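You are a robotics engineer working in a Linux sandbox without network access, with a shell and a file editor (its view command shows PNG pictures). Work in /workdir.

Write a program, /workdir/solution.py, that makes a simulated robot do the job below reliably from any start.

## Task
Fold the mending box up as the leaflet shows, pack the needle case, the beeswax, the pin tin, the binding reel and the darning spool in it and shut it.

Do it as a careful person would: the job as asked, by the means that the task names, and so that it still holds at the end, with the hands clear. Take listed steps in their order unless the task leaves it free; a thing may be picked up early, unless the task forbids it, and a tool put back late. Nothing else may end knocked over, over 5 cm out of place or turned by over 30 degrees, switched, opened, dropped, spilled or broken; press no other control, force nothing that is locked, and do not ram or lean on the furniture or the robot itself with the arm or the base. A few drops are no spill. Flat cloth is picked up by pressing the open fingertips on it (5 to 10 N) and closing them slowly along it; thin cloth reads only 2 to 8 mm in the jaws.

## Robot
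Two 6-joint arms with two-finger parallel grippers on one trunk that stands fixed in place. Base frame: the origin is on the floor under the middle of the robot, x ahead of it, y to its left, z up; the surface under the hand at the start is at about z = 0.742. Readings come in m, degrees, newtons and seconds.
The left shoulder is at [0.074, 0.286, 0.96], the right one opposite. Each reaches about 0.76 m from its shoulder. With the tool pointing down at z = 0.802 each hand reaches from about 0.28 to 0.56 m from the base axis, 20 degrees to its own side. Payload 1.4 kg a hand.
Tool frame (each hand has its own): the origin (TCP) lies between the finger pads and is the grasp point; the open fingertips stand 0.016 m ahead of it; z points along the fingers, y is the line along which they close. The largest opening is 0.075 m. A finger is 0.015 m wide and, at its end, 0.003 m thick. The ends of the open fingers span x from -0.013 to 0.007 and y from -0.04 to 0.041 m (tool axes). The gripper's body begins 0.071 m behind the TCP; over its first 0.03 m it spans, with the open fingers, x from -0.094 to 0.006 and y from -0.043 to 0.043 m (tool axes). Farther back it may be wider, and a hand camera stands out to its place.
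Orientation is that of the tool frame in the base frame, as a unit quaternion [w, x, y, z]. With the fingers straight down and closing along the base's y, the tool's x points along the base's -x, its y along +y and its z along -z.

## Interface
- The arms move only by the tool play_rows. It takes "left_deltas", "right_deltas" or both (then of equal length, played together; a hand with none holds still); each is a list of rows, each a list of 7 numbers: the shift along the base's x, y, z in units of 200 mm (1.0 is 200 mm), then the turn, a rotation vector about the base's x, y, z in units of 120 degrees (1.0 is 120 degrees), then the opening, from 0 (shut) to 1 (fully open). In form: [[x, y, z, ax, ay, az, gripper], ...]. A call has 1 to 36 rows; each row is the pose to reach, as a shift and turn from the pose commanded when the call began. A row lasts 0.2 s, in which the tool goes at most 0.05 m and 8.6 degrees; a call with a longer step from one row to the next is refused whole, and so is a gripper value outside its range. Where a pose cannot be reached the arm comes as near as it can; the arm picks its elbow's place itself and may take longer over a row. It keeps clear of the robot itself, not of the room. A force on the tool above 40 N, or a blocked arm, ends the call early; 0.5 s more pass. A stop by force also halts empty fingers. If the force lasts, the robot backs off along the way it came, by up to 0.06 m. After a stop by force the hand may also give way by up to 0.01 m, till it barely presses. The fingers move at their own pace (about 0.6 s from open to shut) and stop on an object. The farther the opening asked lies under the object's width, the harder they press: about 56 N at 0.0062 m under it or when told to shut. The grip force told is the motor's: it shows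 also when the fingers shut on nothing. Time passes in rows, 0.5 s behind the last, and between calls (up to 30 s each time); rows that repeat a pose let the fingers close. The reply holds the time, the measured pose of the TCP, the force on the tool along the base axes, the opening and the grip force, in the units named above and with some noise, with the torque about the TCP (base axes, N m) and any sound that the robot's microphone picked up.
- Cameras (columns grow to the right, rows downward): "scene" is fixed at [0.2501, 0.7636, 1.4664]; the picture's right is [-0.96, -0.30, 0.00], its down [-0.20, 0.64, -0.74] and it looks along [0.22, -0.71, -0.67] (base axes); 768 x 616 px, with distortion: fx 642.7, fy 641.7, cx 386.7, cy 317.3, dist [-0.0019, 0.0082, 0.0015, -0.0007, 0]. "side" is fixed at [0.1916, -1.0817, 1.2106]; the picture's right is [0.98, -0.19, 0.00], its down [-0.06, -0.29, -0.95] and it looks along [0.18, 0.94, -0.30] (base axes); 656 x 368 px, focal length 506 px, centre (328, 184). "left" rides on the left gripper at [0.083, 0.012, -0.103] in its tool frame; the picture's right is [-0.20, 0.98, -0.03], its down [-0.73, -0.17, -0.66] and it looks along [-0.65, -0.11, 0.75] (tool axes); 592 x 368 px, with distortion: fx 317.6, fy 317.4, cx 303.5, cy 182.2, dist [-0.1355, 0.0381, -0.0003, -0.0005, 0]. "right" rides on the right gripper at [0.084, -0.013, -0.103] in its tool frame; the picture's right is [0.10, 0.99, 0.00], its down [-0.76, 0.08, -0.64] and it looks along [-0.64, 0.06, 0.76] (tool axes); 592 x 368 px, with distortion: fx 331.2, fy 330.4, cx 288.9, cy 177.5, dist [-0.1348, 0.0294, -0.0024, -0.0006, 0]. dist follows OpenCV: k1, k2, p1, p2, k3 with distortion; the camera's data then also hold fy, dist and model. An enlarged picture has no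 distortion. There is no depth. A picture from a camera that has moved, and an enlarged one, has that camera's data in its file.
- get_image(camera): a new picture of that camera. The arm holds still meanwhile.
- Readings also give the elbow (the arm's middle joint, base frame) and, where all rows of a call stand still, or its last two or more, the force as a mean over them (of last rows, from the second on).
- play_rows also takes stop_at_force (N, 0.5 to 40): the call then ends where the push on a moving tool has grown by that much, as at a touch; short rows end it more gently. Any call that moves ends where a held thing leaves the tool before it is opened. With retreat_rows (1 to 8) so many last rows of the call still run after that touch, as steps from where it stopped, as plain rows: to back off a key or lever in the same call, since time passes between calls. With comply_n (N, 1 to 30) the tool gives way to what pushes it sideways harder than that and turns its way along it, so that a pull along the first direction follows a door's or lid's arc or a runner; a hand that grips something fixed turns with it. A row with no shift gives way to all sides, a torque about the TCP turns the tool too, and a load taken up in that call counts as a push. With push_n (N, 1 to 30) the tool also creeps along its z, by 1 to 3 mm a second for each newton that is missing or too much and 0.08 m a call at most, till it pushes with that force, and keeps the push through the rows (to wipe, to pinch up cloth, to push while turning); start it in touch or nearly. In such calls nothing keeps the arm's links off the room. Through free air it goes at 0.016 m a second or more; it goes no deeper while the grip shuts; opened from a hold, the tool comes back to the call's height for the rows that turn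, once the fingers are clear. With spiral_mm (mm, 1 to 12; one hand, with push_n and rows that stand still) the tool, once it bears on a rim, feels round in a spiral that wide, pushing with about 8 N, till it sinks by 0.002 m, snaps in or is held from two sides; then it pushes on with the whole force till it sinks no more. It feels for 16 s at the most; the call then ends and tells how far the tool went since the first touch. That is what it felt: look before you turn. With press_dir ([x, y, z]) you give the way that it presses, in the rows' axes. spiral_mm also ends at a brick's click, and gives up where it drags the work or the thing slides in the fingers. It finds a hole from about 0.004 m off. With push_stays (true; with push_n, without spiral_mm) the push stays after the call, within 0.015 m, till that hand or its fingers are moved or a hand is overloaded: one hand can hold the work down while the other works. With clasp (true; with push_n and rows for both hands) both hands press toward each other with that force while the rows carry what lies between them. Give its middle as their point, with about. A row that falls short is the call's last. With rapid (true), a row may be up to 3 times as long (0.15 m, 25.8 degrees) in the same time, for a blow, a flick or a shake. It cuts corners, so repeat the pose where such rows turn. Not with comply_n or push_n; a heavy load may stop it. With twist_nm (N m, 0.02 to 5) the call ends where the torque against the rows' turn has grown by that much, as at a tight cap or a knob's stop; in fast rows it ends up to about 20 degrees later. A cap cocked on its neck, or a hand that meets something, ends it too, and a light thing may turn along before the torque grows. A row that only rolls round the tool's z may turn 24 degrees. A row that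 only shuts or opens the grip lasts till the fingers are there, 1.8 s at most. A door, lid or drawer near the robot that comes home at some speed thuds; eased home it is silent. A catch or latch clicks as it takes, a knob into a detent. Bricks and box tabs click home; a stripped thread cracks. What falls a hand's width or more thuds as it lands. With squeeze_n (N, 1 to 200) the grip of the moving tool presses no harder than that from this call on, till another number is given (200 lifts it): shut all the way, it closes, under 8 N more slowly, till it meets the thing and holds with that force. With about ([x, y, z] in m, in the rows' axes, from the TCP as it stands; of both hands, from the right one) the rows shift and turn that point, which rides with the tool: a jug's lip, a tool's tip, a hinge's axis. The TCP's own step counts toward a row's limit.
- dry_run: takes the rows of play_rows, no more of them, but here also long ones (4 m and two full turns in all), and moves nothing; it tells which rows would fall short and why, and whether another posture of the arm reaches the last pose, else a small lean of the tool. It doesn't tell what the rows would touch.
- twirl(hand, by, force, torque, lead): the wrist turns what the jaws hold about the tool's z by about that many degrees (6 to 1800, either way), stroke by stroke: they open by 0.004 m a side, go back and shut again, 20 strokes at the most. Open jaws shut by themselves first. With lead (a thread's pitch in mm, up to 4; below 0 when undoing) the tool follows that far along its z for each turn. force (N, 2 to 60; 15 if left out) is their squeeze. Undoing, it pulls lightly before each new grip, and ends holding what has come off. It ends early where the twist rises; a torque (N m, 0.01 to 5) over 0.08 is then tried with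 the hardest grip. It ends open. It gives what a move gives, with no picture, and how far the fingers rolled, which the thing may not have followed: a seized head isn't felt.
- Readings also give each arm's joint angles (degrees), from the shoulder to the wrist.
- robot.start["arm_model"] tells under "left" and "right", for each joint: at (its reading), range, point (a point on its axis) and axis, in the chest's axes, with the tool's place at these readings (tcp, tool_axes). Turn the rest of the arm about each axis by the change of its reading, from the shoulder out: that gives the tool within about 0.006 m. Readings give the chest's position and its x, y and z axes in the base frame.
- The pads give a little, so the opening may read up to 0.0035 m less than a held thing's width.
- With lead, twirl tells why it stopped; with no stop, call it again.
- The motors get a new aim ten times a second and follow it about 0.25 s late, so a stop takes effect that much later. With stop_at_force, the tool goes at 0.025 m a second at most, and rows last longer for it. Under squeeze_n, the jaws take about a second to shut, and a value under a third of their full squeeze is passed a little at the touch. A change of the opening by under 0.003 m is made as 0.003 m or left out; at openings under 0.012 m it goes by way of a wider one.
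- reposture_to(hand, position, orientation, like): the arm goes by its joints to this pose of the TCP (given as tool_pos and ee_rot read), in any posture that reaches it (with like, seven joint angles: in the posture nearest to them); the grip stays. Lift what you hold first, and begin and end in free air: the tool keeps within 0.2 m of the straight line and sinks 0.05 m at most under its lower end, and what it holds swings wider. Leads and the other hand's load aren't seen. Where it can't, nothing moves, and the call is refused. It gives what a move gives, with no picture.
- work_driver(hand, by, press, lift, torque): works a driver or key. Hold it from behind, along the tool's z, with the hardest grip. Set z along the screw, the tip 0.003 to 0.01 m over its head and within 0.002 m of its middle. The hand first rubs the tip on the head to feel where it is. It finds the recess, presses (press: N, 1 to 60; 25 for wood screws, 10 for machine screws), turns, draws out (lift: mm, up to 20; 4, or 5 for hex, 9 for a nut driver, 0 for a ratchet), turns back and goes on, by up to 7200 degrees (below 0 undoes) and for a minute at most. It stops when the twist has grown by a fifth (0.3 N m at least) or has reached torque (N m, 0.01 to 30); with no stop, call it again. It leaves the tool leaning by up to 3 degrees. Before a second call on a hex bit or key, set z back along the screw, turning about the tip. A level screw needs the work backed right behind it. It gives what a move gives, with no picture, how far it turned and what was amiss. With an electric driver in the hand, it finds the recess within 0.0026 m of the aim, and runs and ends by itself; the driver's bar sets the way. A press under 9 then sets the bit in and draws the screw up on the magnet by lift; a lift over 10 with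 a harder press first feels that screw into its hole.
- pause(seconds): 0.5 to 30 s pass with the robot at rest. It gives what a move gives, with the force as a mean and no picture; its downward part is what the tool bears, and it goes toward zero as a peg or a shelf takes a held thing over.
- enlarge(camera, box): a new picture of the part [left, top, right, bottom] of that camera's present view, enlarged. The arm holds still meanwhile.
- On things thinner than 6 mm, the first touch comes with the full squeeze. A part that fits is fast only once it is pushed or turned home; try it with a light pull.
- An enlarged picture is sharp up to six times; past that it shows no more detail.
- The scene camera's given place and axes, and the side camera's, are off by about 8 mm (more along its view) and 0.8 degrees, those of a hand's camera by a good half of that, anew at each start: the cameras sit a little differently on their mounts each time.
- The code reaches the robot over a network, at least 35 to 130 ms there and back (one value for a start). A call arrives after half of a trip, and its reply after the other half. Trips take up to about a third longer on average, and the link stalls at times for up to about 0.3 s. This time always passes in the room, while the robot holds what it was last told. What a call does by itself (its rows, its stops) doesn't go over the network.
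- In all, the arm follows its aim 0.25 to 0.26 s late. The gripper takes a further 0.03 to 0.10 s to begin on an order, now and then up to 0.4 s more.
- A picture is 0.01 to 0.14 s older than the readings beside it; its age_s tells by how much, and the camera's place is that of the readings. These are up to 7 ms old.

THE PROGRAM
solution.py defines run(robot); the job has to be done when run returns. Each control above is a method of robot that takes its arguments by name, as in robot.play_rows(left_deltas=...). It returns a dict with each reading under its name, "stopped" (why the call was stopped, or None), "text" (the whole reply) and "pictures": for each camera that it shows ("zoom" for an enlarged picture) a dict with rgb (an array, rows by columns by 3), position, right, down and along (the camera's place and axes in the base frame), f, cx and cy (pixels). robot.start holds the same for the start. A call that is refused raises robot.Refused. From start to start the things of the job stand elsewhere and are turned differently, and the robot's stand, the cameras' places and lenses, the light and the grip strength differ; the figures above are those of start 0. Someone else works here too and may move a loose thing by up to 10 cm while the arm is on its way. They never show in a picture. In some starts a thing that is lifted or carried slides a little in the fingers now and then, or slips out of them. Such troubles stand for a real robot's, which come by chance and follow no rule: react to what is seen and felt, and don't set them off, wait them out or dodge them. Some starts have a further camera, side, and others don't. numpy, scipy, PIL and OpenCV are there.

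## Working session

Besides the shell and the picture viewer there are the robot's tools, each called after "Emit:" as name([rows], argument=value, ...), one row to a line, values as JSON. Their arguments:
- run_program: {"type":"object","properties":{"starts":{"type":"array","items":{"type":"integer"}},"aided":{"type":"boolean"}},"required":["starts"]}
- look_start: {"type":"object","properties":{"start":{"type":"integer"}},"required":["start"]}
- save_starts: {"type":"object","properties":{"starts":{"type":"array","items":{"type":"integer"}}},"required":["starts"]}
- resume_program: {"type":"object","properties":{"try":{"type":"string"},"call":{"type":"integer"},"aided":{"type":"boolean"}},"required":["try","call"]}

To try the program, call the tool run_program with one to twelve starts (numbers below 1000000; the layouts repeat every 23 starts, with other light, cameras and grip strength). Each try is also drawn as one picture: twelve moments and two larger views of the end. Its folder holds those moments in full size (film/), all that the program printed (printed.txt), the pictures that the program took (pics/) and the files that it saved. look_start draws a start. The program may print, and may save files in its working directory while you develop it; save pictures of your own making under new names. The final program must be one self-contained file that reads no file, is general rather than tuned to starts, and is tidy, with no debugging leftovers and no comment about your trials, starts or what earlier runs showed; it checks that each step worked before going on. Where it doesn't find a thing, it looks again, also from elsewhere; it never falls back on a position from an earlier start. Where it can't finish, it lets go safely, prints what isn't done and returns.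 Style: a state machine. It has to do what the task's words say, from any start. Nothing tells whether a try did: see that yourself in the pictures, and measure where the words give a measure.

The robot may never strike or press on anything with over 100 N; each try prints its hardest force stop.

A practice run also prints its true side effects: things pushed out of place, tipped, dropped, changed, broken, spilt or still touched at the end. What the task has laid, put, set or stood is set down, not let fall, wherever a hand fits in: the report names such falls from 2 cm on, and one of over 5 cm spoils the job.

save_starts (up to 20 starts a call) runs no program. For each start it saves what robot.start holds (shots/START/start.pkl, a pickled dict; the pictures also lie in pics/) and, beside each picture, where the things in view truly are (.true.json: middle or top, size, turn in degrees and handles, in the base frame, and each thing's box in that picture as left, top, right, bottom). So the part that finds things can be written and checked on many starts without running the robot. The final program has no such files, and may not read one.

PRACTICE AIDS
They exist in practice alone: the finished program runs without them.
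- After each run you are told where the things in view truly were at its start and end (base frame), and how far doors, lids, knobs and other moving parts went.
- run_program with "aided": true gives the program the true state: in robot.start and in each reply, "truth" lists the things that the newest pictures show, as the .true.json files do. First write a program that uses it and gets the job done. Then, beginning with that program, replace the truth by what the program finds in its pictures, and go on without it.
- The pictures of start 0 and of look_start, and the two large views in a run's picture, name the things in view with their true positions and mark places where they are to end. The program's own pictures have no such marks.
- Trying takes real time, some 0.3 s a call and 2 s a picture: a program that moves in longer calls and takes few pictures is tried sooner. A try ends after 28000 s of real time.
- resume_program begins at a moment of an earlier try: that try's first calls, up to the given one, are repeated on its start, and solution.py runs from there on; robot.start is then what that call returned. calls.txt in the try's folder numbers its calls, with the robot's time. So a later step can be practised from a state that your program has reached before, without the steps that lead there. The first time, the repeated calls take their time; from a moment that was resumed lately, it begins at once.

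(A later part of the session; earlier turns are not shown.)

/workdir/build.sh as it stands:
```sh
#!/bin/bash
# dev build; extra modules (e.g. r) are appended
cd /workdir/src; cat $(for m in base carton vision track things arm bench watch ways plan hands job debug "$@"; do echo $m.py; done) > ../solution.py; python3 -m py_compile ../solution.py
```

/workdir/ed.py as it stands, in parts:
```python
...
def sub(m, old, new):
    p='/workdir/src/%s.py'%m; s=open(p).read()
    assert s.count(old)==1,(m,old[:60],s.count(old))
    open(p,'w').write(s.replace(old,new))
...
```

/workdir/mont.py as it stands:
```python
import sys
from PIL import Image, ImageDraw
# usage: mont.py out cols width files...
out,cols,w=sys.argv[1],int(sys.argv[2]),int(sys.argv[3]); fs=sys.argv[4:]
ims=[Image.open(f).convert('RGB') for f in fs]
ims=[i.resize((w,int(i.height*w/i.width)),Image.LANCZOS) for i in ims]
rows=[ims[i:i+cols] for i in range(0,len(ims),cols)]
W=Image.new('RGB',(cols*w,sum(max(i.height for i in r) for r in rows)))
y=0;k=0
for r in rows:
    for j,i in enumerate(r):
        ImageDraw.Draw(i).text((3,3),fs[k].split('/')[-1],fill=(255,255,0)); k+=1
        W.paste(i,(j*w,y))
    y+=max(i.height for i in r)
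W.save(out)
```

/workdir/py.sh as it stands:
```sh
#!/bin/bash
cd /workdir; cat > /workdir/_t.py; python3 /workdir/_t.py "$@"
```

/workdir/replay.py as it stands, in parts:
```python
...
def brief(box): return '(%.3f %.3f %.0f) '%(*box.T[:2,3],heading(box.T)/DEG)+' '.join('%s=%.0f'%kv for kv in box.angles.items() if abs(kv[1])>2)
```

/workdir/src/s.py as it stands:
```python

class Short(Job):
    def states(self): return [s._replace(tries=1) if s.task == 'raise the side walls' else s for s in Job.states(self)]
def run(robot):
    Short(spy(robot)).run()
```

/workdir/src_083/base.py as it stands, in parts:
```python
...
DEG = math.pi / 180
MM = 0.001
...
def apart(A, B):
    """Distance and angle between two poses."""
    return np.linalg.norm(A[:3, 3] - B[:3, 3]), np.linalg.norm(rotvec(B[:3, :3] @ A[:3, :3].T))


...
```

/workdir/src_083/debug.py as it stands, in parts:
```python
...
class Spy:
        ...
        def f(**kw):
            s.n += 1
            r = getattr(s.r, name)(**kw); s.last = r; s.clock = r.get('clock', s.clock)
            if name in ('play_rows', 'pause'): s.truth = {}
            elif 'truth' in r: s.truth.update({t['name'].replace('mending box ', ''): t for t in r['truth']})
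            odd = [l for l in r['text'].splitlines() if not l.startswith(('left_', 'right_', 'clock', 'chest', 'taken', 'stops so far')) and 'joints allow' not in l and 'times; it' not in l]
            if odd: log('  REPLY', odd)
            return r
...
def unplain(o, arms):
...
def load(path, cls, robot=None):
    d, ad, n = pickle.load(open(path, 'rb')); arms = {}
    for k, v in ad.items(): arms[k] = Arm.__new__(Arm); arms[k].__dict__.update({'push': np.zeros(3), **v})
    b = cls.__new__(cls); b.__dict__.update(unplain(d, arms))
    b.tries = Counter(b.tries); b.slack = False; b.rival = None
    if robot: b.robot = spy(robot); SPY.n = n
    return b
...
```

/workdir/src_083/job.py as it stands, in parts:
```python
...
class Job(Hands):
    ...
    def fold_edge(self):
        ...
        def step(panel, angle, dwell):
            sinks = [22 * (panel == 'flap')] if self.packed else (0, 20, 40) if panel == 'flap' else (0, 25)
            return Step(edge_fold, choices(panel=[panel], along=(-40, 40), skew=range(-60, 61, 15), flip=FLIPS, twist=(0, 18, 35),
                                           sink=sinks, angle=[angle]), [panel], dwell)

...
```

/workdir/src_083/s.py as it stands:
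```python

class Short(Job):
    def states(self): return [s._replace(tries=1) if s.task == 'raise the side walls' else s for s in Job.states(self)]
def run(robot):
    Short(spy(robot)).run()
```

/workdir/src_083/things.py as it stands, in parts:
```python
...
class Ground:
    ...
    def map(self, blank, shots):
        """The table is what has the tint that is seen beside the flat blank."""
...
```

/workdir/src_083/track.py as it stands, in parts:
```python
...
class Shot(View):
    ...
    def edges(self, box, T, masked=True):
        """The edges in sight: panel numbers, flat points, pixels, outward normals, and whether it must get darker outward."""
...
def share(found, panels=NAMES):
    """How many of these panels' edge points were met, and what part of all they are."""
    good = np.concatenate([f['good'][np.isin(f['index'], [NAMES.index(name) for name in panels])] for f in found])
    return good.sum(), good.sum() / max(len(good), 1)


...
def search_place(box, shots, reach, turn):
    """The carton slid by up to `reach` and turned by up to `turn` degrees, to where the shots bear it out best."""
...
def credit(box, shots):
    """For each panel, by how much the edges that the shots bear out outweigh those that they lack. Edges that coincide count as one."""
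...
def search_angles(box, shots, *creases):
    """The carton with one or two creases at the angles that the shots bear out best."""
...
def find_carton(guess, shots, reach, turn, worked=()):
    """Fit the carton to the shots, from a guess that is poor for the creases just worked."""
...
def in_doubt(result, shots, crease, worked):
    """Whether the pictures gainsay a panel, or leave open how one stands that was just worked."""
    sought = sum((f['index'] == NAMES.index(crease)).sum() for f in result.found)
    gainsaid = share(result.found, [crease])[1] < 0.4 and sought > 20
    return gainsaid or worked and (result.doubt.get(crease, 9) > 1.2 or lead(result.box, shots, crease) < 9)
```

View /tmp/m.png

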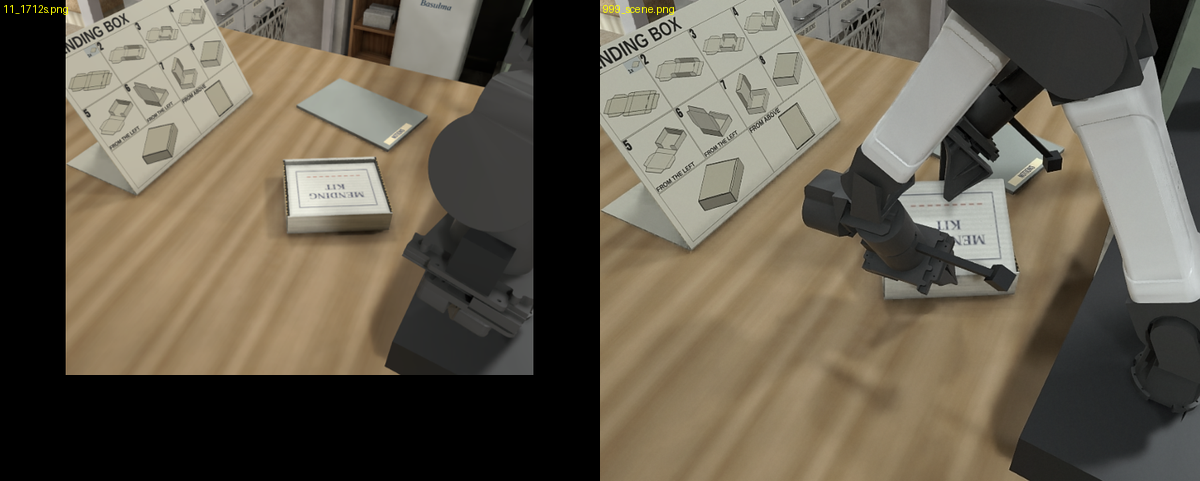

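Emit:
resume_program(try="077_start328", call=838, aided=true)

```text
start 328: the program crashed; ended at 1573 s after 36 calls; force stops 0; side effects: none; picture: runs/085_start328/film.png
truly, at the start (base frame, m): mending box middle [0.344, 0.243, 0.74], turned -102.0 degrees; needle case middle [0.4, -0.188, 0.756], turned -132.0 degrees; mending box inside top [0.346, 0.243, 0.742], turned -102.0 degrees; beeswax middle [0.408, -0.084, 0.757], turned 165.0 degrees; pin tin middle [0.487, -0.129, 0.758], turned 168.0 degrees; binding reel middle [0.539, -0.154, 0.758], turned -106.0 degrees; darning spool middle [0.471, -0.178, 0.763], turned -79.0 degrees; notions board middle [0.458, -0.152, 0.743], turned -99.0 degrees; mending box right side middle [0.32, 0.133, 0.74], turned to 0.0 degrees (shut 90.0, open 0.0); mending box right back ear middle [0.416, 0.112, 0.74], turned to 0.0 degrees (shut 90.0, open 0.0); mending box right front ear middle [0.222, 0.154, 0.74], turned to -0.0 degrees (shut 90.0, open 0.0); mending box back wall middle [0.44, 0.223, 0.74], turned to -0.0 degrees (shut 90.0, open 0.0); mending box front wall middle [0.248, 0.264, 0.74], turned to -0.0 degrees (shut 90.0, open 0.0); mending box wall top middle [0.224, 0.27, 0.74], turned to -0.0 degrees (shut 90.0, open 0.0); mending box right lid wing middle [0.512, 0.101, 0.74], turned to 0.0 degrees (shut 90.0, open 0.0); mending box inner wall middle [0.2, 0.275, 0.74], turned to 0.0 degrees (shut 90.0, open 0.0)
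truly, at the end (base frame, m): mending box middle [0.375, 0.15, 0.74], turned 33.0 degrees; needle case middle [0.429, 0.15, 0.75], turned -115.0 degrees; mending box inside top [0.374, 0.151, 0.742], turned 33.0 degrees; beeswax middle [0.397, 0.195, 0.752], turned 61.0 degrees; pin tin middle [0.373, 0.148, 0.752], turned 142.0 degrees; binding reel middle [0.32, 0.15, 0.752], turned -44.0 degrees; darning spool middle [0.353, 0.101, 0.757], turned -75.0 degrees; mending box left lid wing middle [0.205, 0.248, 0.806], turned to 86.4 degrees (shut 90.0, open 0.0); mending box lid flap middle [0.242, 0.353, 0.838], turned to 70.0 degrees (shut 90.0, open 0.0); mending box lid middle [0.277, 0.3, 0.79], turned to -1.4 degrees (shut 90.0, open 0.0); mending box left back ear middle [0.278, 0.174, 0.762], turned to 90.7 degrees (shut 90.0, open 0.0); mending box right lid wing middle [0.353, 0.344, 0.806], turned to 86.9 degrees (shut 90.0, open 0.0); mending box back wall middle [0.322, 0.23, 0.75], turned to 26.8 degrees (shut 90.0, open 0.0); mending box left side middle [0.298, 0.099, 0.762], turned to 88.4 degrees (shut 90.0, open 0.0); mending box right back ear middle [0.392, 0.248, 0.762], turned to 90.2 degrees (shut 90.0, open 0.0); mending box wall top middle [0.415, 0.088, 0.784], turned to 80.4 degrees (shut 90.0, open 0.0)
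truly, parts that move: mending box right side turns from 90 (shut) to 0 (open) degrees: 0 at the start, 0 to 88.6 on the way, 88.6 at the end; mending box right back ear turns from 90 (shut) to 0 (open) degrees: 0 at the start, 0 to 90.3 on the way, 90.2 at the end; mending box right front ear turns from 90 (shut) to 0 (open) degrees: -0 at the start, -0 to -0 on the way, -0 at the end; mending box back wall turns from 90 (shut) to 0 (open) degrees: -0 at the start, -0 to 34 on the way, 26.8 at the end; mending box front wall turns from 90 (shut) to 0 (open) degrees: -0 at the start, -0 to -0 on the way, -0 at the end; mending box wall top turns from 90 (shut) to 0 (open) degrees: -0 at the start, -0 to 80.4 on the way, 80.4 at the end; mending box right lid wing turns from 90 (shut) to 0 (open) degrees: 0 at the start, 0 to 87 on the way, 86.9 at the end; mending box inner wall turns from 90 (shut) to 0 (open) degrees: 0 at the start, 0 to 98.5 on the way, 98.5 at the end
Traceback (most recent call last):
  File "solution.py", line 2660, in run
    crease_flap(b, 137, 0); look(b, 'creased')
    ~~~~~~~~~~~^^^^^^^^^^^
  File "solution.py", line 2654, in crease_flap
    b.bend([Step(edge_fold, choices(panel=['flap'], along=(-40, 40), skew=range(-60, 61, 15), flip=FLIPS, twist=(0, 18, 35), sink=(0, 20), angle=[angle]), ['flap'], dwell)])
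    ~~~~~~^^^^^^^^^^^^^^^^^^^^^^^^^^^^^^^^^^^^^^^^^^^^^^^^^^^^^^^^^^^^^^^^^^^^^^^^^^^^^^^^^^^^^^^^^^^^^^^^^^^^^^^^^^^^^^^^^^^^^^^^^^^^^^^^^^^^^^^^^^^^^^^^^^^^^^^^^^^^^^^^^^^
  File "solution.py", line 2397, in bend
    raise Stuck('the crease %s has not bent' % crease)
<run_path>.Stuck: the crease flap has not bent
```

```bash
cd /workdir && cut -c1-200 runs/085_start328/log.txt | grep -v "raise err\|lower err\|glance"; python3 mont.py /tmp/m.png 1 600 runs/085_start328/film/11_*.png
```

```text
[81 1523s] now | TRUE [0.367, 0.155, 0.74] 34.0 0 back=34 flap=52.6 lid=-1.5 rearL=90.8 rearR=90.3 wingL=86.4 wingR=87
[84 1524s]   survey (0.389 0.155 36)  704 0.84 ERR 1.0mm 0.6 
[84 1524s] == edge_fold left panel=flap along=40 skew=15 flip=-1 twist=18 sink=20 angle=137 0.46
[96 1537s]     . grip err [ 0.26 -1.4   1.08] F 0.0 w 2.0 flap=70/52
[98 1540s]     . bend err [ 0.6  -2.82  1.67] F 0.0 w 2.0 back=14/33 flap=136/137
[104 1548s]   survey (0.397 0.150 34) flap=22 649 0.84 flap ERR 0.7mm 0.4 flap-48
[106 1554s]   survey (0.397 0.150 34) flap=17 712 0.72 wingL ERR 1.2mm 0.2 flap-53 lid+13 wingR+12 wingL+10
[108 1559s]   survey (0.397 0.150 34) flap=65 1001 0.76 flap ERR 1.1mm 0.4 flap-5 lid+6
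[110 1566s]   survey (0.397 0.149 34) flap=28 1034 0.66 wingL wingR ERR 1.7mm 0.3 flap-42 lid+11 wingR+9 wingL-7
[112 1572s]   survey (0.397 0.150 34) flap=52 1199 0.68 flap ERR 0.5mm 0.4 flap-18 lid+7
```

View /tmp/m.png

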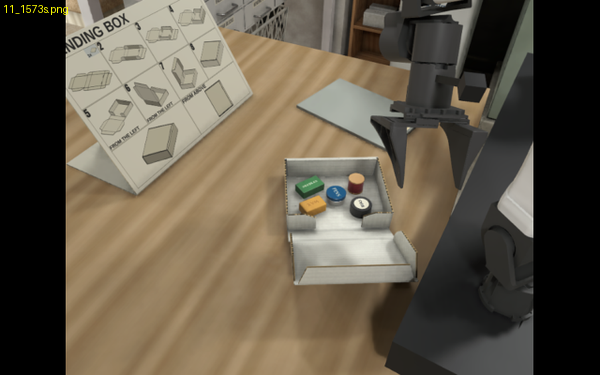

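```bash
cd /workdir && cat src/track.py && sed -n '/def survey/,/def glance/p' src/watch.py
```

```text
def behind(balls, P, eye):
    """Which points lie behind one of the balls."""
    centre, radius = balls[:, :3] - eye, balls[:, 3] + 3 * MM
    keep = np.linalg.norm(centre, axis=1) > radius + 0.02
    centre, radius = centre[keep], radius[keep]
    far = np.linalg.norm(P - eye, axis=1, keepdims=True)
    t = (P - eye) / far @ centre.T
    return (((centre ** 2).sum(1) - t ** 2 < radius ** 2) & (t > 0) & (t < far + radius)).any(1)


class Shot(View):
    """A view made ready for finding the carton's edges. `slack` is the doubt in its pose (rad, m), `white` the card's colour."""

    def __init__(self, pic, T=None, balls=np.zeros((0, 4)), slack=(0.1 * DEG, 0.5 * MM), white=None):
        super().__init__(pic)
        self.T = self.T if T is None else T
        self.balls, self.slack, self.white = balls, np.repeat(slack, 3), white
        self.colour = cv2.GaussianBlur(self.rgb.astype(np.float32), (0, 0), 0.8)
        self.pale = self.colour @ np.float32([0, 0.3, 0.7])
        bright = self.colour.max(2)
        dark = (bright < 0.36 * np.percentile(bright, 90)).astype(np.uint8)
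        size = max(9, int(self.f[0] / 160) | 1)
        self.dark = cv2.dilate(cv2.erode(dark, np.ones((size + 6, size + 6))), np.ones((size + 18, size + 18)))

    def covers(self, P, T):
        return self.inside(self.project(P, T), 6) & ~behind(self.balls, P, T[:3, 3])

    def shows(self, P, T):
        return self.covers(P, T) & (sample(self.dark, self.project(P, T)) == 0)

    def card_colour(self, blank):
        P = apply(blank.T, np.vstack([np.mgrid[-80:81:10, -150:281:10, 1:2].reshape(3, -1).T * MM, EDGE_AT - 6 * MM * EDGE_OUT]))
        return np.percentile(sample(self.colour, self.project(P[self.shows(P, self.T)])), 60, axis=0)

    def edges(self, box, T, masked=True):
        """The edges in sight: panel numbers, flat points, pixels, outward normals, and whether it must get darker outward."""
        eye, R = T[:3, 3], box.stack[EDGE_OF, :3, :3]
        toward = np.einsum('nij,ni->nj', R, eye - box.outline())
        toward /= np.linalg.norm(toward, axis=1, keepdims=True)
        facing = np.sign(((eye - box.stack[:, :3, 3]) * box.stack[:, :3, 2]).sum(1))
        slant = (toward * EDGE_OUT).sum(1, keepdims=True)
        rim = (EDGE_OUT * toward[:, 2:] - UP * slant) / np.hypot(slant, toward[:, 2:])
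        flat = EDGE_AT + facing[EDGE_OF, None] * np.where(IS_CUT[:, None], UP, rim) * THICK / 2
        P, out = box.carry(EDGE_OF, flat), np.einsum('nij,nj->ni', R, EDGE_OUT)
        U = self.project(P, T)
        t = self.project(P + np.cross(R[:, :, 2], out) * MM, T) - U
        length = np.linalg.norm(t, axis=1)
        n = t[:, ::-1] * (1, -1) / (length[:, None] + 1e-9)
        n *= np.sign((n * (self.project(P + out * MM, T) - U)).sum(1))[:, None]
        darker = IS_CUT & ((slant[:, 0] > 0.25) | (P[:, 2] < box.T[2, 3] + 5 * MM))
        ok = (IS_CUT | (facing != facing[PARENT])[EDGE_OF]) & (length > 0.25 * MM * self.f[0] / np.linalg.norm(P - eye, axis=1))
        if masked:
            ok &= self.shows(P, T)
        ok[ok] = ~box.hides(eye, P[ok], EDGE_OF[ok])
        return EDGE_OF[ok], flat[ok], U[ok], n[ok], darker[ok]

    def contrast(self, U, n, darker, offsets):
        """The step in colour across an edge, at each offset along its normal, and the brightness there."""
        steps = np.r_[offsets[0] - 0.5, offsets, offsets[-1] + 0.5]
        C = sample(self.colour, U[:, None] + n[:, None] * steps[None, :, None])
        D = C[:, :-2] - C[:, 2:]
        D = np.where(darker[:, None], D @ vec(0, 0.3, 0.7), np.abs(D).max(2))
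        D[(C[:, :-2].min(2) == 0) | (C[:, 2:].min(2) == 0)] = 0
        return D, C[:, 1:-1].mean(2) + 20

    def match(self, box, T, radius):
        """For each edge point in sight the nearest strong edge of the picture."""
        index, flat, U, n, darker = self.edges(box, T)
        s = np.arange(-radius, radius + 0.1, 0.5)
        D, level = self.contrast(U, n, darker, s)
        i, j = np.arange(len(U)), np.clip((np.sqrt(np.maximum(D, 0)) * (1 - 0.5 * (s / radius) ** 2)).argmax(1), 1, len(s) - 2)
        for _ in range(3):
            j = np.clip(j + np.stack([D[i, j - 1], D[i, j] + 1e-6, D[i, j + 1]]).argmax(0) - 1, 1, len(s) - 2)
        a, b, c = D[i, j - 1], D[i, j], D[i, j + 1]
        offset = s[j] + 0.5 * np.clip(0.5 * (a - c) / np.minimum(a - 2 * b + c, -1e-6), -1, 1)
        return dict(index=index, flat=flat, pixel=U + n * offset[:, None], normal=n, strong=b > 0.025 * level[i, j])

    def misses(self, box, T, found):
        return np.nan_to_num(((self.project(box.carry(found['index'], found['flat']), T) - found['pixel']) * found['normal']).sum(1), nan=9)

    @cached_property
    def grain(self):
        """For each pixel, how plainly an edge runs near it, as a vector at twice the angle of the edge's normal."""
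        L = cv2.GaussianBlur(np.log(self.colour + 12), (0, 0), 1.6)
        L = np.dstack([L[..., 2] - L[..., 0], 0.6 * L[..., 1]])
        g = (cv2.Sobel(L, -1, 1, 0) + 1j * cv2.Sobel(L, -1, 0, 1)) / 8
        V = (g ** 2).sum(2) / ((np.abs(g) ** 2).sum(2) + 0.015 ** 2) * (1 - self.dark)
        return cv2.GaussianBlur(np.dstack([V.real, V.imag]).astype(np.float32), (0, 0), 2)

    def backing(self, U, n):
        """From -1 to 1, how well the picture bears out edges with these pixels and normals."""
        return (sample(self.grain, U) * np.stack([n[:, 0] ** 2 - n[:, 1] ** 2, 2 * n[:, 0] * n[:, 1]], 1)).sum(-1)

    def swing_onto(self, box, span):
        """The turn of the camera, within `span` degrees, that best lays the flat blank on the picture."""
        b = cv2.GaussianBlur(np.log(self.pale + 12), (0, 0), 3)
        G = np.dstack([cv2.Sobel(b, -1, 1, 0), cv2.Sobel(b, -1, 0, 1)]) / 8
        G = (G / (np.linalg.norm(G, axis=2, keepdims=True) + 0.02) * (1 - self.dark[..., None])).astype(np.float32)
        index, flat, _, n, _ = self.edges(box, self.T)
        P, n = box.carry(index, flat)[::2], n[::2]
        steps = np.arange(-span, span + 0.1, 4.5 / self.f[0] / DEG)
        turns = np.array(list(itertools.product(steps, steps, np.linspace(-span, span, 9))))
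        R = Rot.from_rotvec(turns * DEG).as_matrix()
        score = -(sample(G, self.project(apply(inv(self.T), P) @ R, np.eye(4))) * n).sum((1, 2))
        return self.T @ pose(R[score.argmax()])


Fit = namedtuple('Fit', 'box poses found doubt')


def fit(box, shots, place=(0, 0, 0, 0, 0, 0), creases=None, radii=(8, 5, 3, 2)):
    """Fit the carton to its edges in the shots.

    `place` is the doubt in its pose (turns, then shifts, in its own axes) and `creases` that in each free angle.
    Gives the carton, the cameras' poses, for each shot the edges that were looked for, marked 'good' where met,
    and the doubt that is left in each crease (degrees) and in the floor's place (mm).
    """
    creases = creases or {}
    spread = np.r_[place, list(creases.values()), np.concatenate([shot.slack for shot in shots])]
    own = 6 + len(creases)

    def carton(x):
        x = x * spread
        return Carton(box.T @ pose(rot(x[:3]), x[3:6]), {**box.angles, **{c: box[c] + d for c, d in zip(creases, x[6:own])}})

    def cameras(x):
        return [shot.T @ pose(rot(c[:3]), c[3:]) for shot, c in zip(shots, (x * spread)[own:].reshape(-1, 6))]

    def misses(model, poses):
        return np.concatenate([shot.misses(model, T, f) for shot, T, f in zip(shots, poses, found)])

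    x, free = np.zeros(len(spread)), np.where(spread > 0)[0]
    for radius in radii:
        model, poses = carton(x), cameras(x)
        found = [shot.match(model, T, radius) for shot, T in zip(shots, poses)]
        strong = np.concatenate([f['strong'] for f in found])
        r = misses(model, poses)
        nudged = [(k, x + 1e-3 * np.eye(len(x))[k]) for k in free]
        J = np.array([(misses(carton(y), poses) if k < own else misses(model, cameras(y))) - r for k, y in nudged]).T / 1e-3
        step = np.zeros(len(free))
        for scale in (radius, radius / 2, radius / 4, radius / 4):
            w = strong / (1 + ((r + J @ step) / scale) ** 2) / max(1.0, radius / 3) ** 2
            known = J.T @ (J * w[:, None]) + np.eye(len(free))
            step = -np.linalg.solve(known, J.T @ (w * r) + x[free])
        x[free] += step
    model, poses = carton(x), cameras(x)
    for shot, T, f in zip(shots, poses, found):
        f['good'] = f['strong'] & (np.abs(shot.misses(model, T, f)) < 1.2)
    doubt = np.zeros(len(x))
    doubt[free] = np.sqrt(np.diag(np.linalg.inv(known))) * spread[free]
    return Fit(model, poses, found, dict(zip(creases, doubt[6:]), floor=np.linalg.norm(doubt[2:5] * (0.1, 1, 1)) / MM))


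def share(found, panels=NAMES):
    """How many of these panels' edge points were met, and what part of all they are."""
    good = np.concatenate([f['good'][np.isin(f['index'], [NAMES.index(name) for name in panels])] for f in found])
    return good.sum(), good.sum() / max(len(good), 1)


def search_blank(shot, height, cell=3 * MM):
    """The flat blank's pose on a level plane, searched for over the whole table."""
    Y, X = np.meshgrid(np.arange(-0.6, 0.9, cell), np.arange(-0.1, 1.1, cell))
    U = shot.project(np.stack([X, Y, np.full_like(X, height)], -1))
    b = cv2.GaussianBlur(np.log(sample(shot.pale, U) + 12), (0, 0), 1.5)
    G = np.dstack([cv2.Sobel(b, -1, 0, 1), cv2.Sobel(b, -1, 1, 0)]) / 8
    G = G / (np.linalg.norm(G, axis=2, keepdims=True) + 0.015) * (shot.inside(U, 8) & (sample(shot.dark, U) == 0))[..., None]
    spectrum, best = np.fft.rfft2(G, axes=(0, 1)), (-np.inf, None)
    for yaw in np.arange(-180, 180, 2) * DEG:
        R, pattern = rot(UP * yaw), np.zeros(G.shape)
        ij = np.round(EDGE_AT[IS_CUT] @ R.T / cell).astype(int)
        pattern[ij[:, 0], ij[:, 1]] = -(EDGE_OUT[IS_CUT] @ R.T)[:, :2]
        score = np.fft.irfft2((spectrum * np.conj(np.fft.rfft2(pattern, axes=(0, 1)))).sum(2), X.shape)
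        k = np.unravel_index(score.argmax(), X.shape)
        if score[k] > best[0]:
            best = score[k], Carton(pose(R, (X[k], Y[k], height)))
    return best[1]


def search_place(box, shots, reach, turn):
    """The carton slid by up to `reach` and turned by up to `turn` degrees, to where the shots bear it out best."""
    steps = np.arange(-reach, reach + MM, 4 * MM)
    shifts = np.array([(x, y, 0) for x in steps for y in steps if math.hypot(x, y) < reach + MM])
    best = (-np.inf, None)
    for yaw in np.arange(-turn, turn + 1, 2) * DEG:
        turned, score = box.placed(box.T @ pose(rot(UP * yaw))), -np.linalg.norm(shifts, axis=1) * 10 - abs(yaw)
        for shot in shots:
            index, flat, _, n, _ = (part[::3] for part in shot.edges(turned, shot.T, masked=False))
            score += shot.backing(shot.project(turned.carry(index, flat) + shifts[:, None]), n).sum(1)
        if score.max() > best[0]:
            best = score.max(), turned.placed(shifted(turned.T, shifts[score.argmax()]))
    return best[1]


def credit(box, shots):
    """For each panel, by how much the edges that the shots bear out outweigh those that they lack. Edges that coincide count as one."""
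    total = np.zeros(len(NAMES))
    for shot in shots:
        index, flat, U, n, _ = shot.edges(box, shot.T)
        span = 6 * MM * shot.f[0] / np.linalg.norm(box.carry(index, flat) - shot.T[:3, 3], axis=1)
        crowd = np.maximum(1 - cdist(U, U) / np.maximum(span, 8), 0).sum(0) / np.maximum(span, 8) * span
        total += np.bincount(index, (shot.backing(U, n) - 0.25) / np.maximum(crowd / 1.6, 1), len(NAMES))
    return total


def search_angles(box, shots, *creases):
    """The carton with one or two creases at the angles that the shots bear out best."""
    def moved(other):
        return np.abs(other.stack - box.stack).max((1, 2)) > 0

    def worth(other):
        if (other.outline()[moved(other)[EDGE_OF], 2] < box.T[2, 3] - 5 * MM).any():
            return -np.inf
        return credit(other, shots).sum() - min(sum(abs(other[crease] - box[crease]) for crease in creases) / 8, 4)

    low, high = (-25, 135) if len(creases) == 1 else (-5, 100)
    grids = [[angle for angle in box[crease] + np.arange(-144, 145, 4 if crease == creases[-1] else 8) if low < angle < high]
             for crease in creases]
    best = max([box] + [box.bent(**dict(zip(creases, angles))) for angles in itertools.product(*grids)], key=worth)
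    return best if credit(best, shots)[moved(best)].sum() > 3 else box


def find_carton(guess, shots, reach, turn, worked=()):
    """Fit the carton to the shots, from a guess that is poor for the creases just worked."""
    def refined(box):
        creases = dict.fromkeys(SIDES, 1.5) | {name: 8 if name in worked else 3 for name in box.loose}
        return fit(box.bent(front=89, **box.held) if box.locked else box, shots, (0, 0, 0.03, 0.004, 0.004, 0), creases, (7, 4, 3, 2))

    box = search_place(guess, shots, reach, turn)
    for creases in [worked[:2]] * (len(worked) > 1) + [[crease] for crease in worked]:
        if creases[0] in box.loose:
            box = search_angles(box, shots, *creases)
    result = refined(box)
    if turn > 4 and np.dot(apart(box.T, result.box.T), (1, 0.1)) > 0.008:  # The creases have been sought in the wrong place.
        return find_carton(guess.placed(result.box.T), shots, reach / 2, turn / 2, worked)
    box = result.box
    for crease in NAMES[1:]:
        if crease in box.loose and share(result.found, [crease])[1] < 0.5:
            box = search_angles(box, shots, crease)
    return result if box.angles == result.box.angles else refined(box)


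def lead(box, shots, crease):
    """By how much the shots bear out a crease's angle better than any quite different one."""
    rivals = [box.bent(**{crease: angle}) for angle in range(0, 105, 4) if abs(angle - box[crease]) > 20]
    return credit(box, shots).sum() - max(credit(rival, shots).sum() for rival in rivals)


def in_doubt(result, shots, crease, worked):
    """Whether the pictures gainsay a panel, or leave open how one stands that was just worked."""
    sought = sum((f['index'] == NAMES.index(crease)).sum() for f in result.found)
    gainsaid = share(result.found, [crease])[1] < 0.4 and sought > 20
    return gainsaid or worked and (result.doubt.get(crease, 9) > 1.2 or lead(result.box, shots, crease) < 9)
    def survey(self, *worked):
        """Find the carton with the arms out of the way, looking from more sides while it or a crease just worked is in doubt."""
        self.park(*self.arms)
        guess, extra = self.box, []
        shots = self.views_of(guess.outline(), 0.04)
        for bearing, reach, turn in ((None, 0.14, 40), (-2.0, 0.14, 40), (2.0, 0.2, 180), (math.pi, 0, 0), (None, 0, 0)):
            result = find_carton(guess, shots + extra, 0.032, 12, worked)
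            if share(result.found)[1] < 0.7 and reach:
                wide = self.views_of(guess.outline(), reach) + extra
                moved = search_place(guess, wide, reach, turn)
                if (np.dot(apart(moved.T, result.box.T), (1, 0.1)) > 0.01
                        and credit(moved, wide).sum() > credit(guess.placed(result.box.T), wide).sum()):
                    guess, shots = moved, self.views_of(moved.outline(), 0.04)
                    result = find_carton(guess, shots + extra, 0.012, 4, worked)
            count, part = share(result.found)
            unsure = [name for name in result.box.loose if in_doubt(result, shots + extra, name, name in worked)]
            check_box(self, result, shots + extra, guess, worked, unsure)  #D
            if count > 120 and part > 0.7 and result.doubt['floor'] < 1.5 and not unsure or len(extra) == 4:
                break
            self.rival = result.box
            extra += self.view_from(result.box.outline()[EDGE_OF == NAMES.index(unsure[0])].mean(0) if unsure
                                    else result.box.at(0, 40), 0.28, bearing)
        if count < 80 or part < 0.5:
            raise Stuck('the box is not to be made out')
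        self.adopt(result.box)
        mend_box(self)  #D

    def glance(self, *arms):
```

```bash
cd /workdir && cat t22.py && cat replay.py | head -60 && sed -n '/^def edge_fold/,/^def /p' src/ways.py
```

```text
from dev import *
from multiprocessing import Pool
def one(f):
    d=pickle.load(open(f,'rb'))
    if isinstance(d['worked'],str) or d['true'] is None: return
    g=unplain({k:d[k] for k in ('true','guess','got')},{})
    if np.dot(apart(g['guess'].T,g['true'].T),(1,.1))<.012: return
    for s in d['shots']: s['d']['rgb']=cv2.imdecode(s['d']['rgb'],1)
    S=unplain(d['shots'],{})
    for s in S:
        s.colour = cv2.GaussianBlur(s.rgb.astype(np.float32), (0, 0), 0.8); s.pale = s.colour @ np.float32([0, 0.3, 0.7]); br = s.colour.max(2); size = max(9, int(s.f[0] / 160) | 1)
        s.dark = cv2.dilate(cv2.erode((br < 0.36 * np.percentile(br, 90)).astype(np.uint8), np.ones((size + 6, size + 6))), np.ones((size + 18, size + 18)))
    r=find_carton(g['guess'],S,.032,12,d['worked']); t=g['true']
    e=lambda b:(round(apart(b.T,t.T)[0]/MM,1),round(max([abs(b[k]-t[k]) for k in d['known'] if k not in('top','inner')]+[0])))
    return f[5:],len(S),e(g['got']),e(r.box),round(share(r.found)[1],2)
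if __name__=='__main__':
    R=[r for r in Pool(2).map(one,sorted(glob.glob('runs/069*/look*')+glob.glob('runs/071*/look*')),8) if r]
    print(len(R))
    for r in R:
        if abs(r[2][0]-r[3][0])>1 or abs(r[2][1]-r[3][1])>3: print(*r)
from dev import *
import json
def pic_at(run,call):
    d=glob.glob('runs/%s*'%run)[0]
    pc=[int(c[0]) for c in map(str.split,open(d+'/calls.txt')) if c[-1] in('get_image','enlarge')]
    P=sorted(glob.glob(d+'/pics/*.png'),key=lambda p:int(p.split('/')[-1].split('_')[0])); n=min(len(P),len(pc)); P,pc=P[-n:],pc[-n:]
    p=P[pc.index(call)]; j=json.load(open(p[:-3]+'json')); j['rgb']=cv2.imread(p)[...,::-1].copy(); return j
def shot_at(b,run,call):
    pic=pic_at(run,call); v=View(pic)
    for c,w in b.fixed.items():
        if np.linalg.norm(w.T[:3,3]-v.T[:3,3])<.08: return Shot(pic,w.T,b.all_balls(),(0.05*DEG,MM),b.white.get(c))
    arm=min(b.arms,key=lambda a:abs(View(b.lenses[a.side]).f[0]-v.f[0]))
    q=arm.inverse(v.T@inv(arm.mount))
    return Shot(pic,arm.camera(q),arm.balls(q,OPEN),(0.25*DEG,MM),b.white.get(arm.side))
def brief(box): return '(%.3f %.3f %.0f) '%(*box.T[:2,3],heading(box.T)/DEG)+' '.join('%s=%.0f'%kv for kv in box.angles.items() if abs(kv[1])>2)
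def edge_fold(box, panel, along, skew, flip, twist, sink, angle):
    """Take a wing or the flap by its faces and bend it to this angle, while the lid sinks by `sink` degrees.

    A steep lid sinks beforehand, or the carton would slide away from under the bend.
    """
    m = hand_of(panel)
    spot, inward = ((along, 279.5), (0, -1)) if panel == 'flap' else ((m * 103, 205 + along / 2), (-m, 0))

    def held(phase, bend, low):
        state = rocked(box.bent(**{panel: bend}), 'back', low)
        return Station(phase, gripping(state, panel, spot, inward, skew, flip), 0.0, state, [panel])

    start, rest, early = box[panel] + twist, max(resting(angle), box[panel]) + 5, np.clip(box['back'] + box['lid'] - 55, 0, sink)
    way = straddling(box, panel, held('bend', start, 0).T, spot, 0.034, 0.035)[0]
    way += [held('bend', *both) for both in np.linspace((start, early), (angle, sink), 6)]
    way += [held('ease', *both) for both in np.linspace((angle, sink), (rest, 0), 4)[1:]]
    return way + releasing(way[-1], 0.045), abs(skew) / 250 + sink / 250 + twist / 300


def spanning(box, upper, lower, skew, flip):
```

```bash
cd /workdir && cat dev.py && cat >> replay.py <<'EOF'
def load_look(f):
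    d=pickle.load(open(f,'rb'))
    g=unplain({k:d[k] for k in ('true','guess','got')},{})
    for s in d['shots']: s['d']['rgb']=cv2.imdecode(s['d']['rgb'],1)
    S=unplain(d['shots'],{})
    for s in S:
        s.colour = cv2.GaussianBlur(s.rgb.astype(np.float32), (0, 0), 0.8); s.pale = s.colour @ np.float32([0, 0.3, 0.7]); br = s.colour.max(2); size = max(9, int(s.f[0] / 160) | 1)
        s.dark = cv2.dilate(cv2.erode((br < 0.36 * np.percentile(br, 90)).astype(np.uint8), np.ones((size + 6, size + 6))), np.ones((size + 18, size + 18)))
    return g['true'],g['guess'],g['got'],S,d
def overlay(s,boxes):
    im=s.rgb.copy()
    for box,c in zip(boxes,((255,0,0),(0,255,0),(0,0,255))):
        for u in s.edges(box,s.T)[2]: cv2.circle(im,tuple(int(x) for x in np.round(u)),1,c,-1)
    return im
EOF
./py.sh <<'EOF'
from replay import *
t,guess,got,S,d=load_look('runs/085_start328/look_0112.pkl')
print(brief(t));print(brief(guess));print(brief(got))
for i,s in enumerate(S): cv2.imwrite('/tmp/o%d.png'%i,overlay(s,[got,t])[...,::-1])
print(len(S))
b=search_place(guess,S,.032,12); print('place',brief(b), np.divide(apart(b.T,t.T),(MM,DEG)))
b2=search_angles(b,S,'flap'); print(b2['flap'])
print(credit(t,S).sum(),credit(got,S).sum())
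r=find_carton(t,S,.032,12,('flap',)); print(brief(r.box),share(r.found))
r=find_carton(guess,S,.032,12,('flap','back')); print(brief(r.box),share(r.found))
r=find_carton(guess,S,.032,12,('back','flap')); print(brief(r.box),share(r.found))
EOF
python3 mont.py /tmp/m.png 3 560 /tmp/o[0-5].png
```

```text
import pickle,sys,glob,time,os
MODS='base carton vision track things arm bench watch ways plan hands job debug'.split()
for m in MODS: exec(compile(open(f'/workdir/src/{m}.py').read(),f'/workdir/src/{m}.py','exec'))
np.set_printoptions(linewidth=200,suppress=True,precision=3)
(0.397 0.150 34) sideL=88 sideR=90 earL=90 earR=90 rearL=91 rearR=90 front=90 top=80 inner=98 back=27 wingL=86 wingR=87 flap=70
(0.389 0.155 36) sideL=88 sideR=90 earL=90 earR=90 rearL=89 rearR=89 front=90 top=82 inner=98 back=33 wingL=86 wingR=88 flap=81
(0.397 0.150 34) sideL=88 sideR=90 earL=90 earR=90 rearL=88 rearR=88 front=91 top=82 inner=98 back=24 lid=6 wingL=83 wingR=89 flap=52
6
place (0.397 0.151 36) sideL=88 sideR=90 earL=90 earR=90 rearL=89 rearR=89 front=90 top=82 inner=98 back=33 wingL=86 wingR=88 flap=81 [0.578 1.661]
29.0
550.2055182930569 428.6613041096764
(0.397 0.149 34) sideL=88 sideR=90 earL=90 earR=90 rearL=88 rearR=88 front=91 top=82 inner=98 back=25 wingL=86 wingR=87 flap=69 (np.int64(1474), np.float64(0.8379761227970438))
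(0.397 0.149 34) sideL=88 sideR=90 earL=90 earR=90 rearL=88 rearR=88 front=91 top=82 inner=98 back=25 wingL=86 wingR=87 flap=69 (np.int64(1469), np.float64(0.835608646188851))
(0.397 0.149 34) sideL=88 sideR=90 earL=90 earR=90 rearL=88 rearR=88 front=91 top=82 inner=98 back=25 wingL=86 wingR=87 flap=69 (np.int64(1477), np.float64(0.839681637293917))
```

View /tmp/m.png

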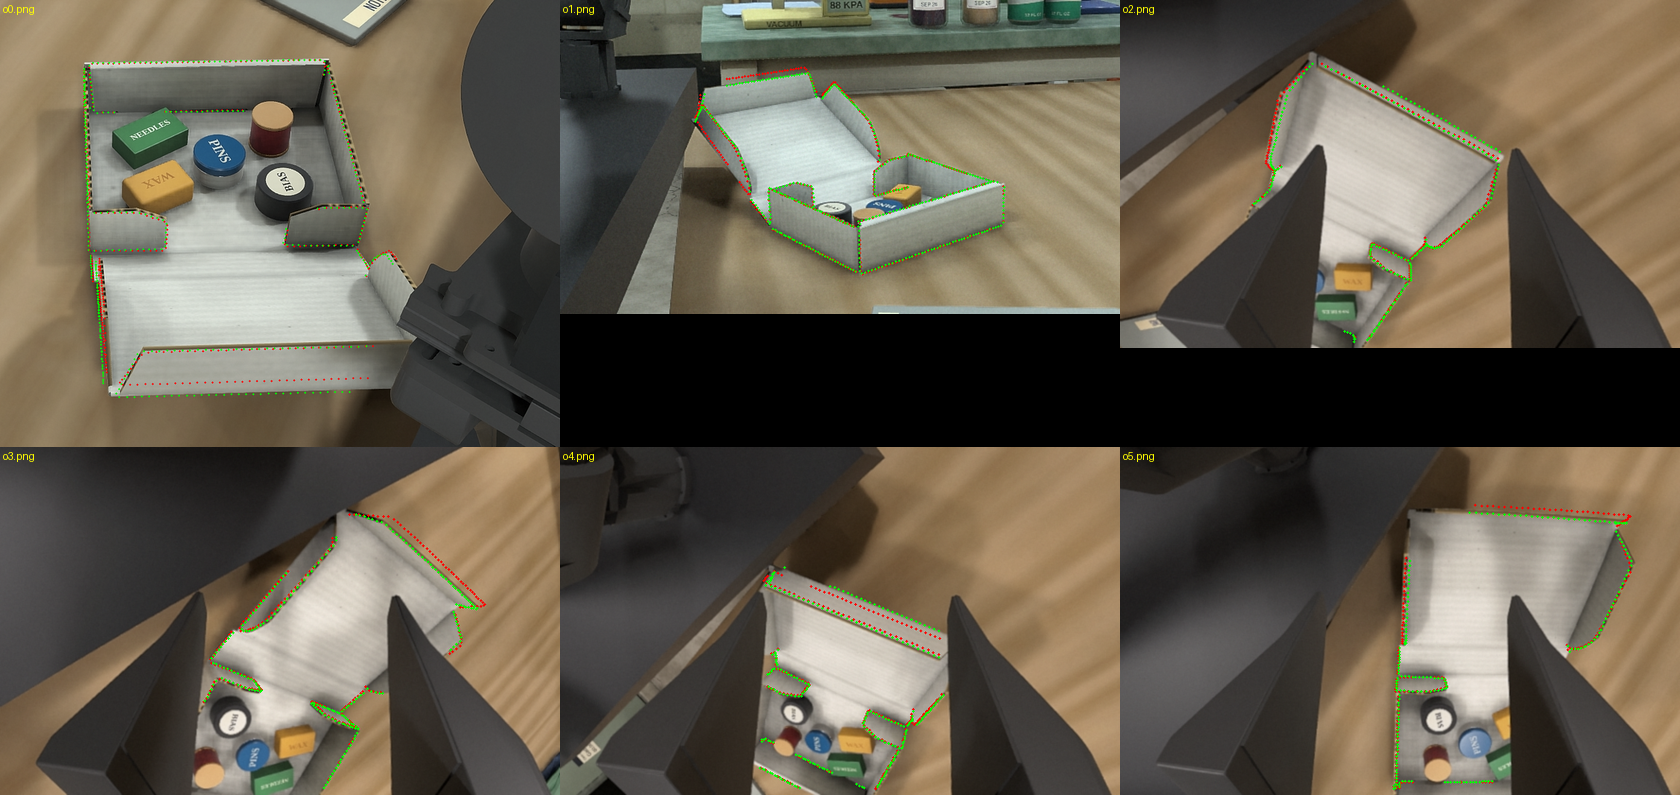

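```bash
cd /workdir && nproc && cat > t23.py <<'EOF'
from replay import *
from multiprocessing import Pool
def one(f):
    d=pickle.load(open(f,'rb'))
    if isinstance(d['worked'],str) or d['true'] is None or tuple(d['worked']) not in (('flap',),('wingL',),('wingR',)): return
    t,guess,got,S,d=load_look(f)
    e=lambda b:(round(apart(b.T,t.T)[0]/MM,1),round(max([abs(b[k]-t[k]) for k in d['known'] if k not in('top','inner')]+[0])))
    out=[]
    for w in (tuple(d['worked']),tuple(d['worked'])+('back',)):
        t0=time.time(); r=find_carton(guess,S,.032,12,w)
        uns=[n for n in r.box.loose if in_doubt(r,S,n,n in w)]
        out.append((*e(r.box),round(float(share(r.found)[1]),2),uns,round(time.time()-t0,1)))
    return f[5:],len(S),d['worked'],out
if __name__=='__main__':
    R=[r for r in Pool(3).map(one,sorted(glob.glob('runs/069*/look*')+glob.glob('runs/071*/look*')+glob.glob('runs/08[245]*/look*')),4) if r]
    print(len(R),[sum(r[3][i][1]>5 for r in R) for i in (0,1)],[sum(bool(r[3][i][3]) for r in R) for i in (0,1)],[np.mean([r[3][i][4] for r in R]) for i in (0,1)])
    for r in R:
        a,b=r[3]
        if abs(a[1]-b[1])>2 or a[3]!=b[3]: print(r[0],r[1],r[2][0],[x if not isinstance(x,np.floating) else float(x) for x in a],[x if not isinstance(x,np.floating) else float(x) for x in b])
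EOF
export OMP_NUM_THREADS=1; time python3 t23.py
```

```text
2
157 [18, 12] [38, 31] [np.float64(1.761783439490446), np.float64(6.434394904458598)]
069_start290/look_0606.pkl 2 flap [0.9, 3, 0.87, ['flap'], 2.2] [1.1, 6, 0.86, [], 5.1]
069_start291/look_0639.pkl 1 flap [0.5, 6, 0.86, ['flap'], 1.1] [0.5, 6, 0.86, ['back', 'flap'], 3.2]
069_start291/look_0661.pkl 1 wingL [0.4, 8, 0.87, ['wingL'], 1.3] [0.4, 8, 0.86, ['back', 'wingL'], 3.4]
069_start291/look_0758.pkl 2 wingR [0.8, 20, 0.79, ['wingR'], 1.3] [1.1, 38, 0.76, ['wingR'], 4.8]
069_start293/look_0708.pkl 2 wingL [0.3, 2, 0.92, [], 1.2] [0.3, 2, 0.91, ['back'], 4.2]
069_start293/look_0749.pkl 2 wingL [0.7, 2, 0.84, [], 1.7] [0.6, 2, 0.83, ['back'], 4.9]
069_start297/look_0709.pkl 2 wingL [1.2, 1, 0.84, [], 1.6] [1.0, 32, 0.85, ['wingL'], 6.4]
071_start312/look_0744.pkl 2 wingL [1.5, 3, 0.77, ['flap'], 2.2] [0.9, 42, 0.79, ['wingL'], 5.6]
071_start317/look_0773.pkl 2 wingL [0.7, 2, 0.83, ['wingL'], 1.7] [0.6, 2, 0.83, [], 5.2]
071_start317/look_0775.pkl 3 wingL [2.1, 15, 0.81, [], 2.1] [1.3, 3, 0.89, [], 6.6]
082_start328/look_0827.pkl 2 flap [0.6, 9, 0.71, ['flap'], 1.5] [1.0, 1, 0.84, [], 4.8]
084_start328/look_0104.pkl 2 flap [1.2, 47, 0.8, ['flap'], 1.2] [1.2, 2, 0.85, [], 5.4]
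084_start328/look_0106.pkl 3 flap [1.7, 18, 0.76, ['flap'], 2.0] [1.8, 2, 0.86, [], 6.8]
085_start328/look_0104.pkl 2 flap [0.7, 48, 0.84, ['flap'], 2.4] [1.0, 2, 0.88, [], 5.5]
085_start328/look_0106.pkl 3 flap [1.2, 53, 0.72, ['wingL'], 3.4] [1.4, 2, 0.85, [], 5.0]
085_start328/look_0108.pkl 4 flap [1.1, 6, 0.76, ['flap'], 2.5] [1.5, 2, 0.87, [], 6.3]
085_start328/look_0110.pkl 5 flap [1.7, 42, 0.66, ['wingL', 'wingR'], 3.3] [1.3, 2, 0.85, [], 7.4]
085_start328/look_0112.pkl 6 flap [0.5, 18, 0.68, ['flap'], 4.2] [1.1, 2, 0.84, [], 8.5]
real	7m36.300s
user	14m34.152s
sys	0m2.123s
```

```bash
cd /workdir && cat ed.py && python3 - <<'EOF'
from ed import *
sub('job', """                                           sink=sinks, angle=[angle]), [panel], dwell)""", """                                           sink=sinks, angle=[angle]), [panel] + ['back'] * (panel == 'flap'), dwell)""")
sub('e3', "['flap'], dwell)])", "['flap', 'back'], dwell)])")
EOF
./build.sh e e3
```

```text
"""tiny patch helpers"""
def sub(m, old, new):
    p='/workdir/src/%s.py'%m; s=open(p).read()
    assert s.count(old)==1,(m,old[:60],s.count(old))
    open(p,'w').write(s.replace(old,new))
def between(m, a, b, new):
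    p='/workdir/src/%s.py'%m; s=open(p).read()
    i=s.index(a); j=s.index(b,i) if b else len(s)
    open(p,'w').write(s[:i]+new+s[j:])
```

Emit:
resume_program(try="077_start328", call=838, aided=true)

```text
start 328: the program ran to its end; ended at 1711 s after 132 calls; force stops 0; side effects: none; picture: runs/086_start328/film.png
truly, at the start (base frame, m): mending box middle [0.344, 0.243, 0.74], turned -102.0 degrees; needle case middle [0.4, -0.188, 0.756], turned -132.0 degrees; mending box inside top [0.346, 0.243, 0.742], turned -102.0 degrees; beeswax middle [0.408, -0.084, 0.757], turned 165.0 degrees; pin tin middle [0.487, -0.129, 0.758], turned 168.0 degrees; binding reel middle [0.539, -0.154, 0.758], turned -106.0 degrees; darning spool middle [0.471, -0.178, 0.763], turned -79.0 degrees; notions board middle [0.458, -0.152, 0.743], turned -99.0 degrees; mending box right side middle [0.32, 0.133, 0.74], turned to 0.0 degrees (shut 90.0, open 0.0); mending box right back ear middle [0.416, 0.112, 0.74], turned to 0.0 degrees (shut 90.0, open 0.0); mending box right front ear middle [0.222, 0.154, 0.74], turned to -0.0 degrees (shut 90.0, open 0.0); mending box back wall middle [0.44, 0.223, 0.74], turned to -0.0 degrees (shut 90.0, open 0.0); mending box front wall middle [0.248, 0.264, 0.74], turned to -0.0 degrees (shut 90.0, open 0.0); mending box wall top middle [0.224, 0.27, 0.74], turned to -0.0 degrees (shut 90.0, open 0.0); mending box right lid wing middle [0.512, 0.101, 0.74], turned to 0.0 degrees (shut 90.0, open 0.0); mending box inner wall middle [0.2, 0.275, 0.74], turned to 0.0 degrees (shut 90.0, open 0.0)
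truly, at the end (base frame, m): mending box middle [0.375, 0.149, 0.74], turned 33.0 degrees; needle case middle [0.428, 0.152, 0.75], turned -119.0 degrees; mending box inside top [0.374, 0.15, 0.742], turned 33.0 degrees; beeswax middle [0.396, 0.2, 0.752], turned 61.0 degrees; pin tin middle [0.373, 0.146, 0.752], turned 141.0 degrees; binding reel middle [0.321, 0.149, 0.752], turned -42.0 degrees; darning spool middle [0.354, 0.101, 0.757], turned -73.0 degrees; mending box back wall middle [0.333, 0.213, 0.762], turned to 90.5 degrees (shut 90.0, open 0.0); mending box left back ear middle [0.279, 0.174, 0.762], turned to 90.8 degrees (shut 90.0, open 0.0); mending box right back ear middle [0.392, 0.247, 0.762], turned to 90.2 degrees (shut 90.0, open 0.0)
truly, parts that move: mending box right side turns from 90 (shut) to 0 (open) degrees: 0 at the start, 0 to 88.7 on the way, 88.7 at the end; mending box right back ear turns from 90 (shut) to 0 (open) degrees: 0 at the start, 0 to 90.4 on the way, 90.2 at the end; mending box right front ear turns from 90 (shut) to 0 (open) degrees: -0 at the start, -0 to 90.9 on the way, 89.5 at the end; mending box back wall turns from 90 (shut) to 0 (open) degrees: -0 at the start, -0 to 90.6 on the way, 90.5 at the end; mending box front wall turns from 90 (shut) to 0 (open) degrees: -0 at the start, -0 to 90.6 on the way, 89.4 at the end; mending box wall top turns from 90 (shut) to 0 (open) degrees: -0 at the start, -0 to 80.5 on the way, 80.5 at the end; mending box right lid wing turns from 90 (shut) to 0 (open) degrees: 0 at the start, 0 to 87 on the way, 86.9 at the end; mending box inner wall turns from 90 (shut) to 0 (open) degrees: 0 at the start, 0 to 98.5 on the way, 98.4 at the end
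```

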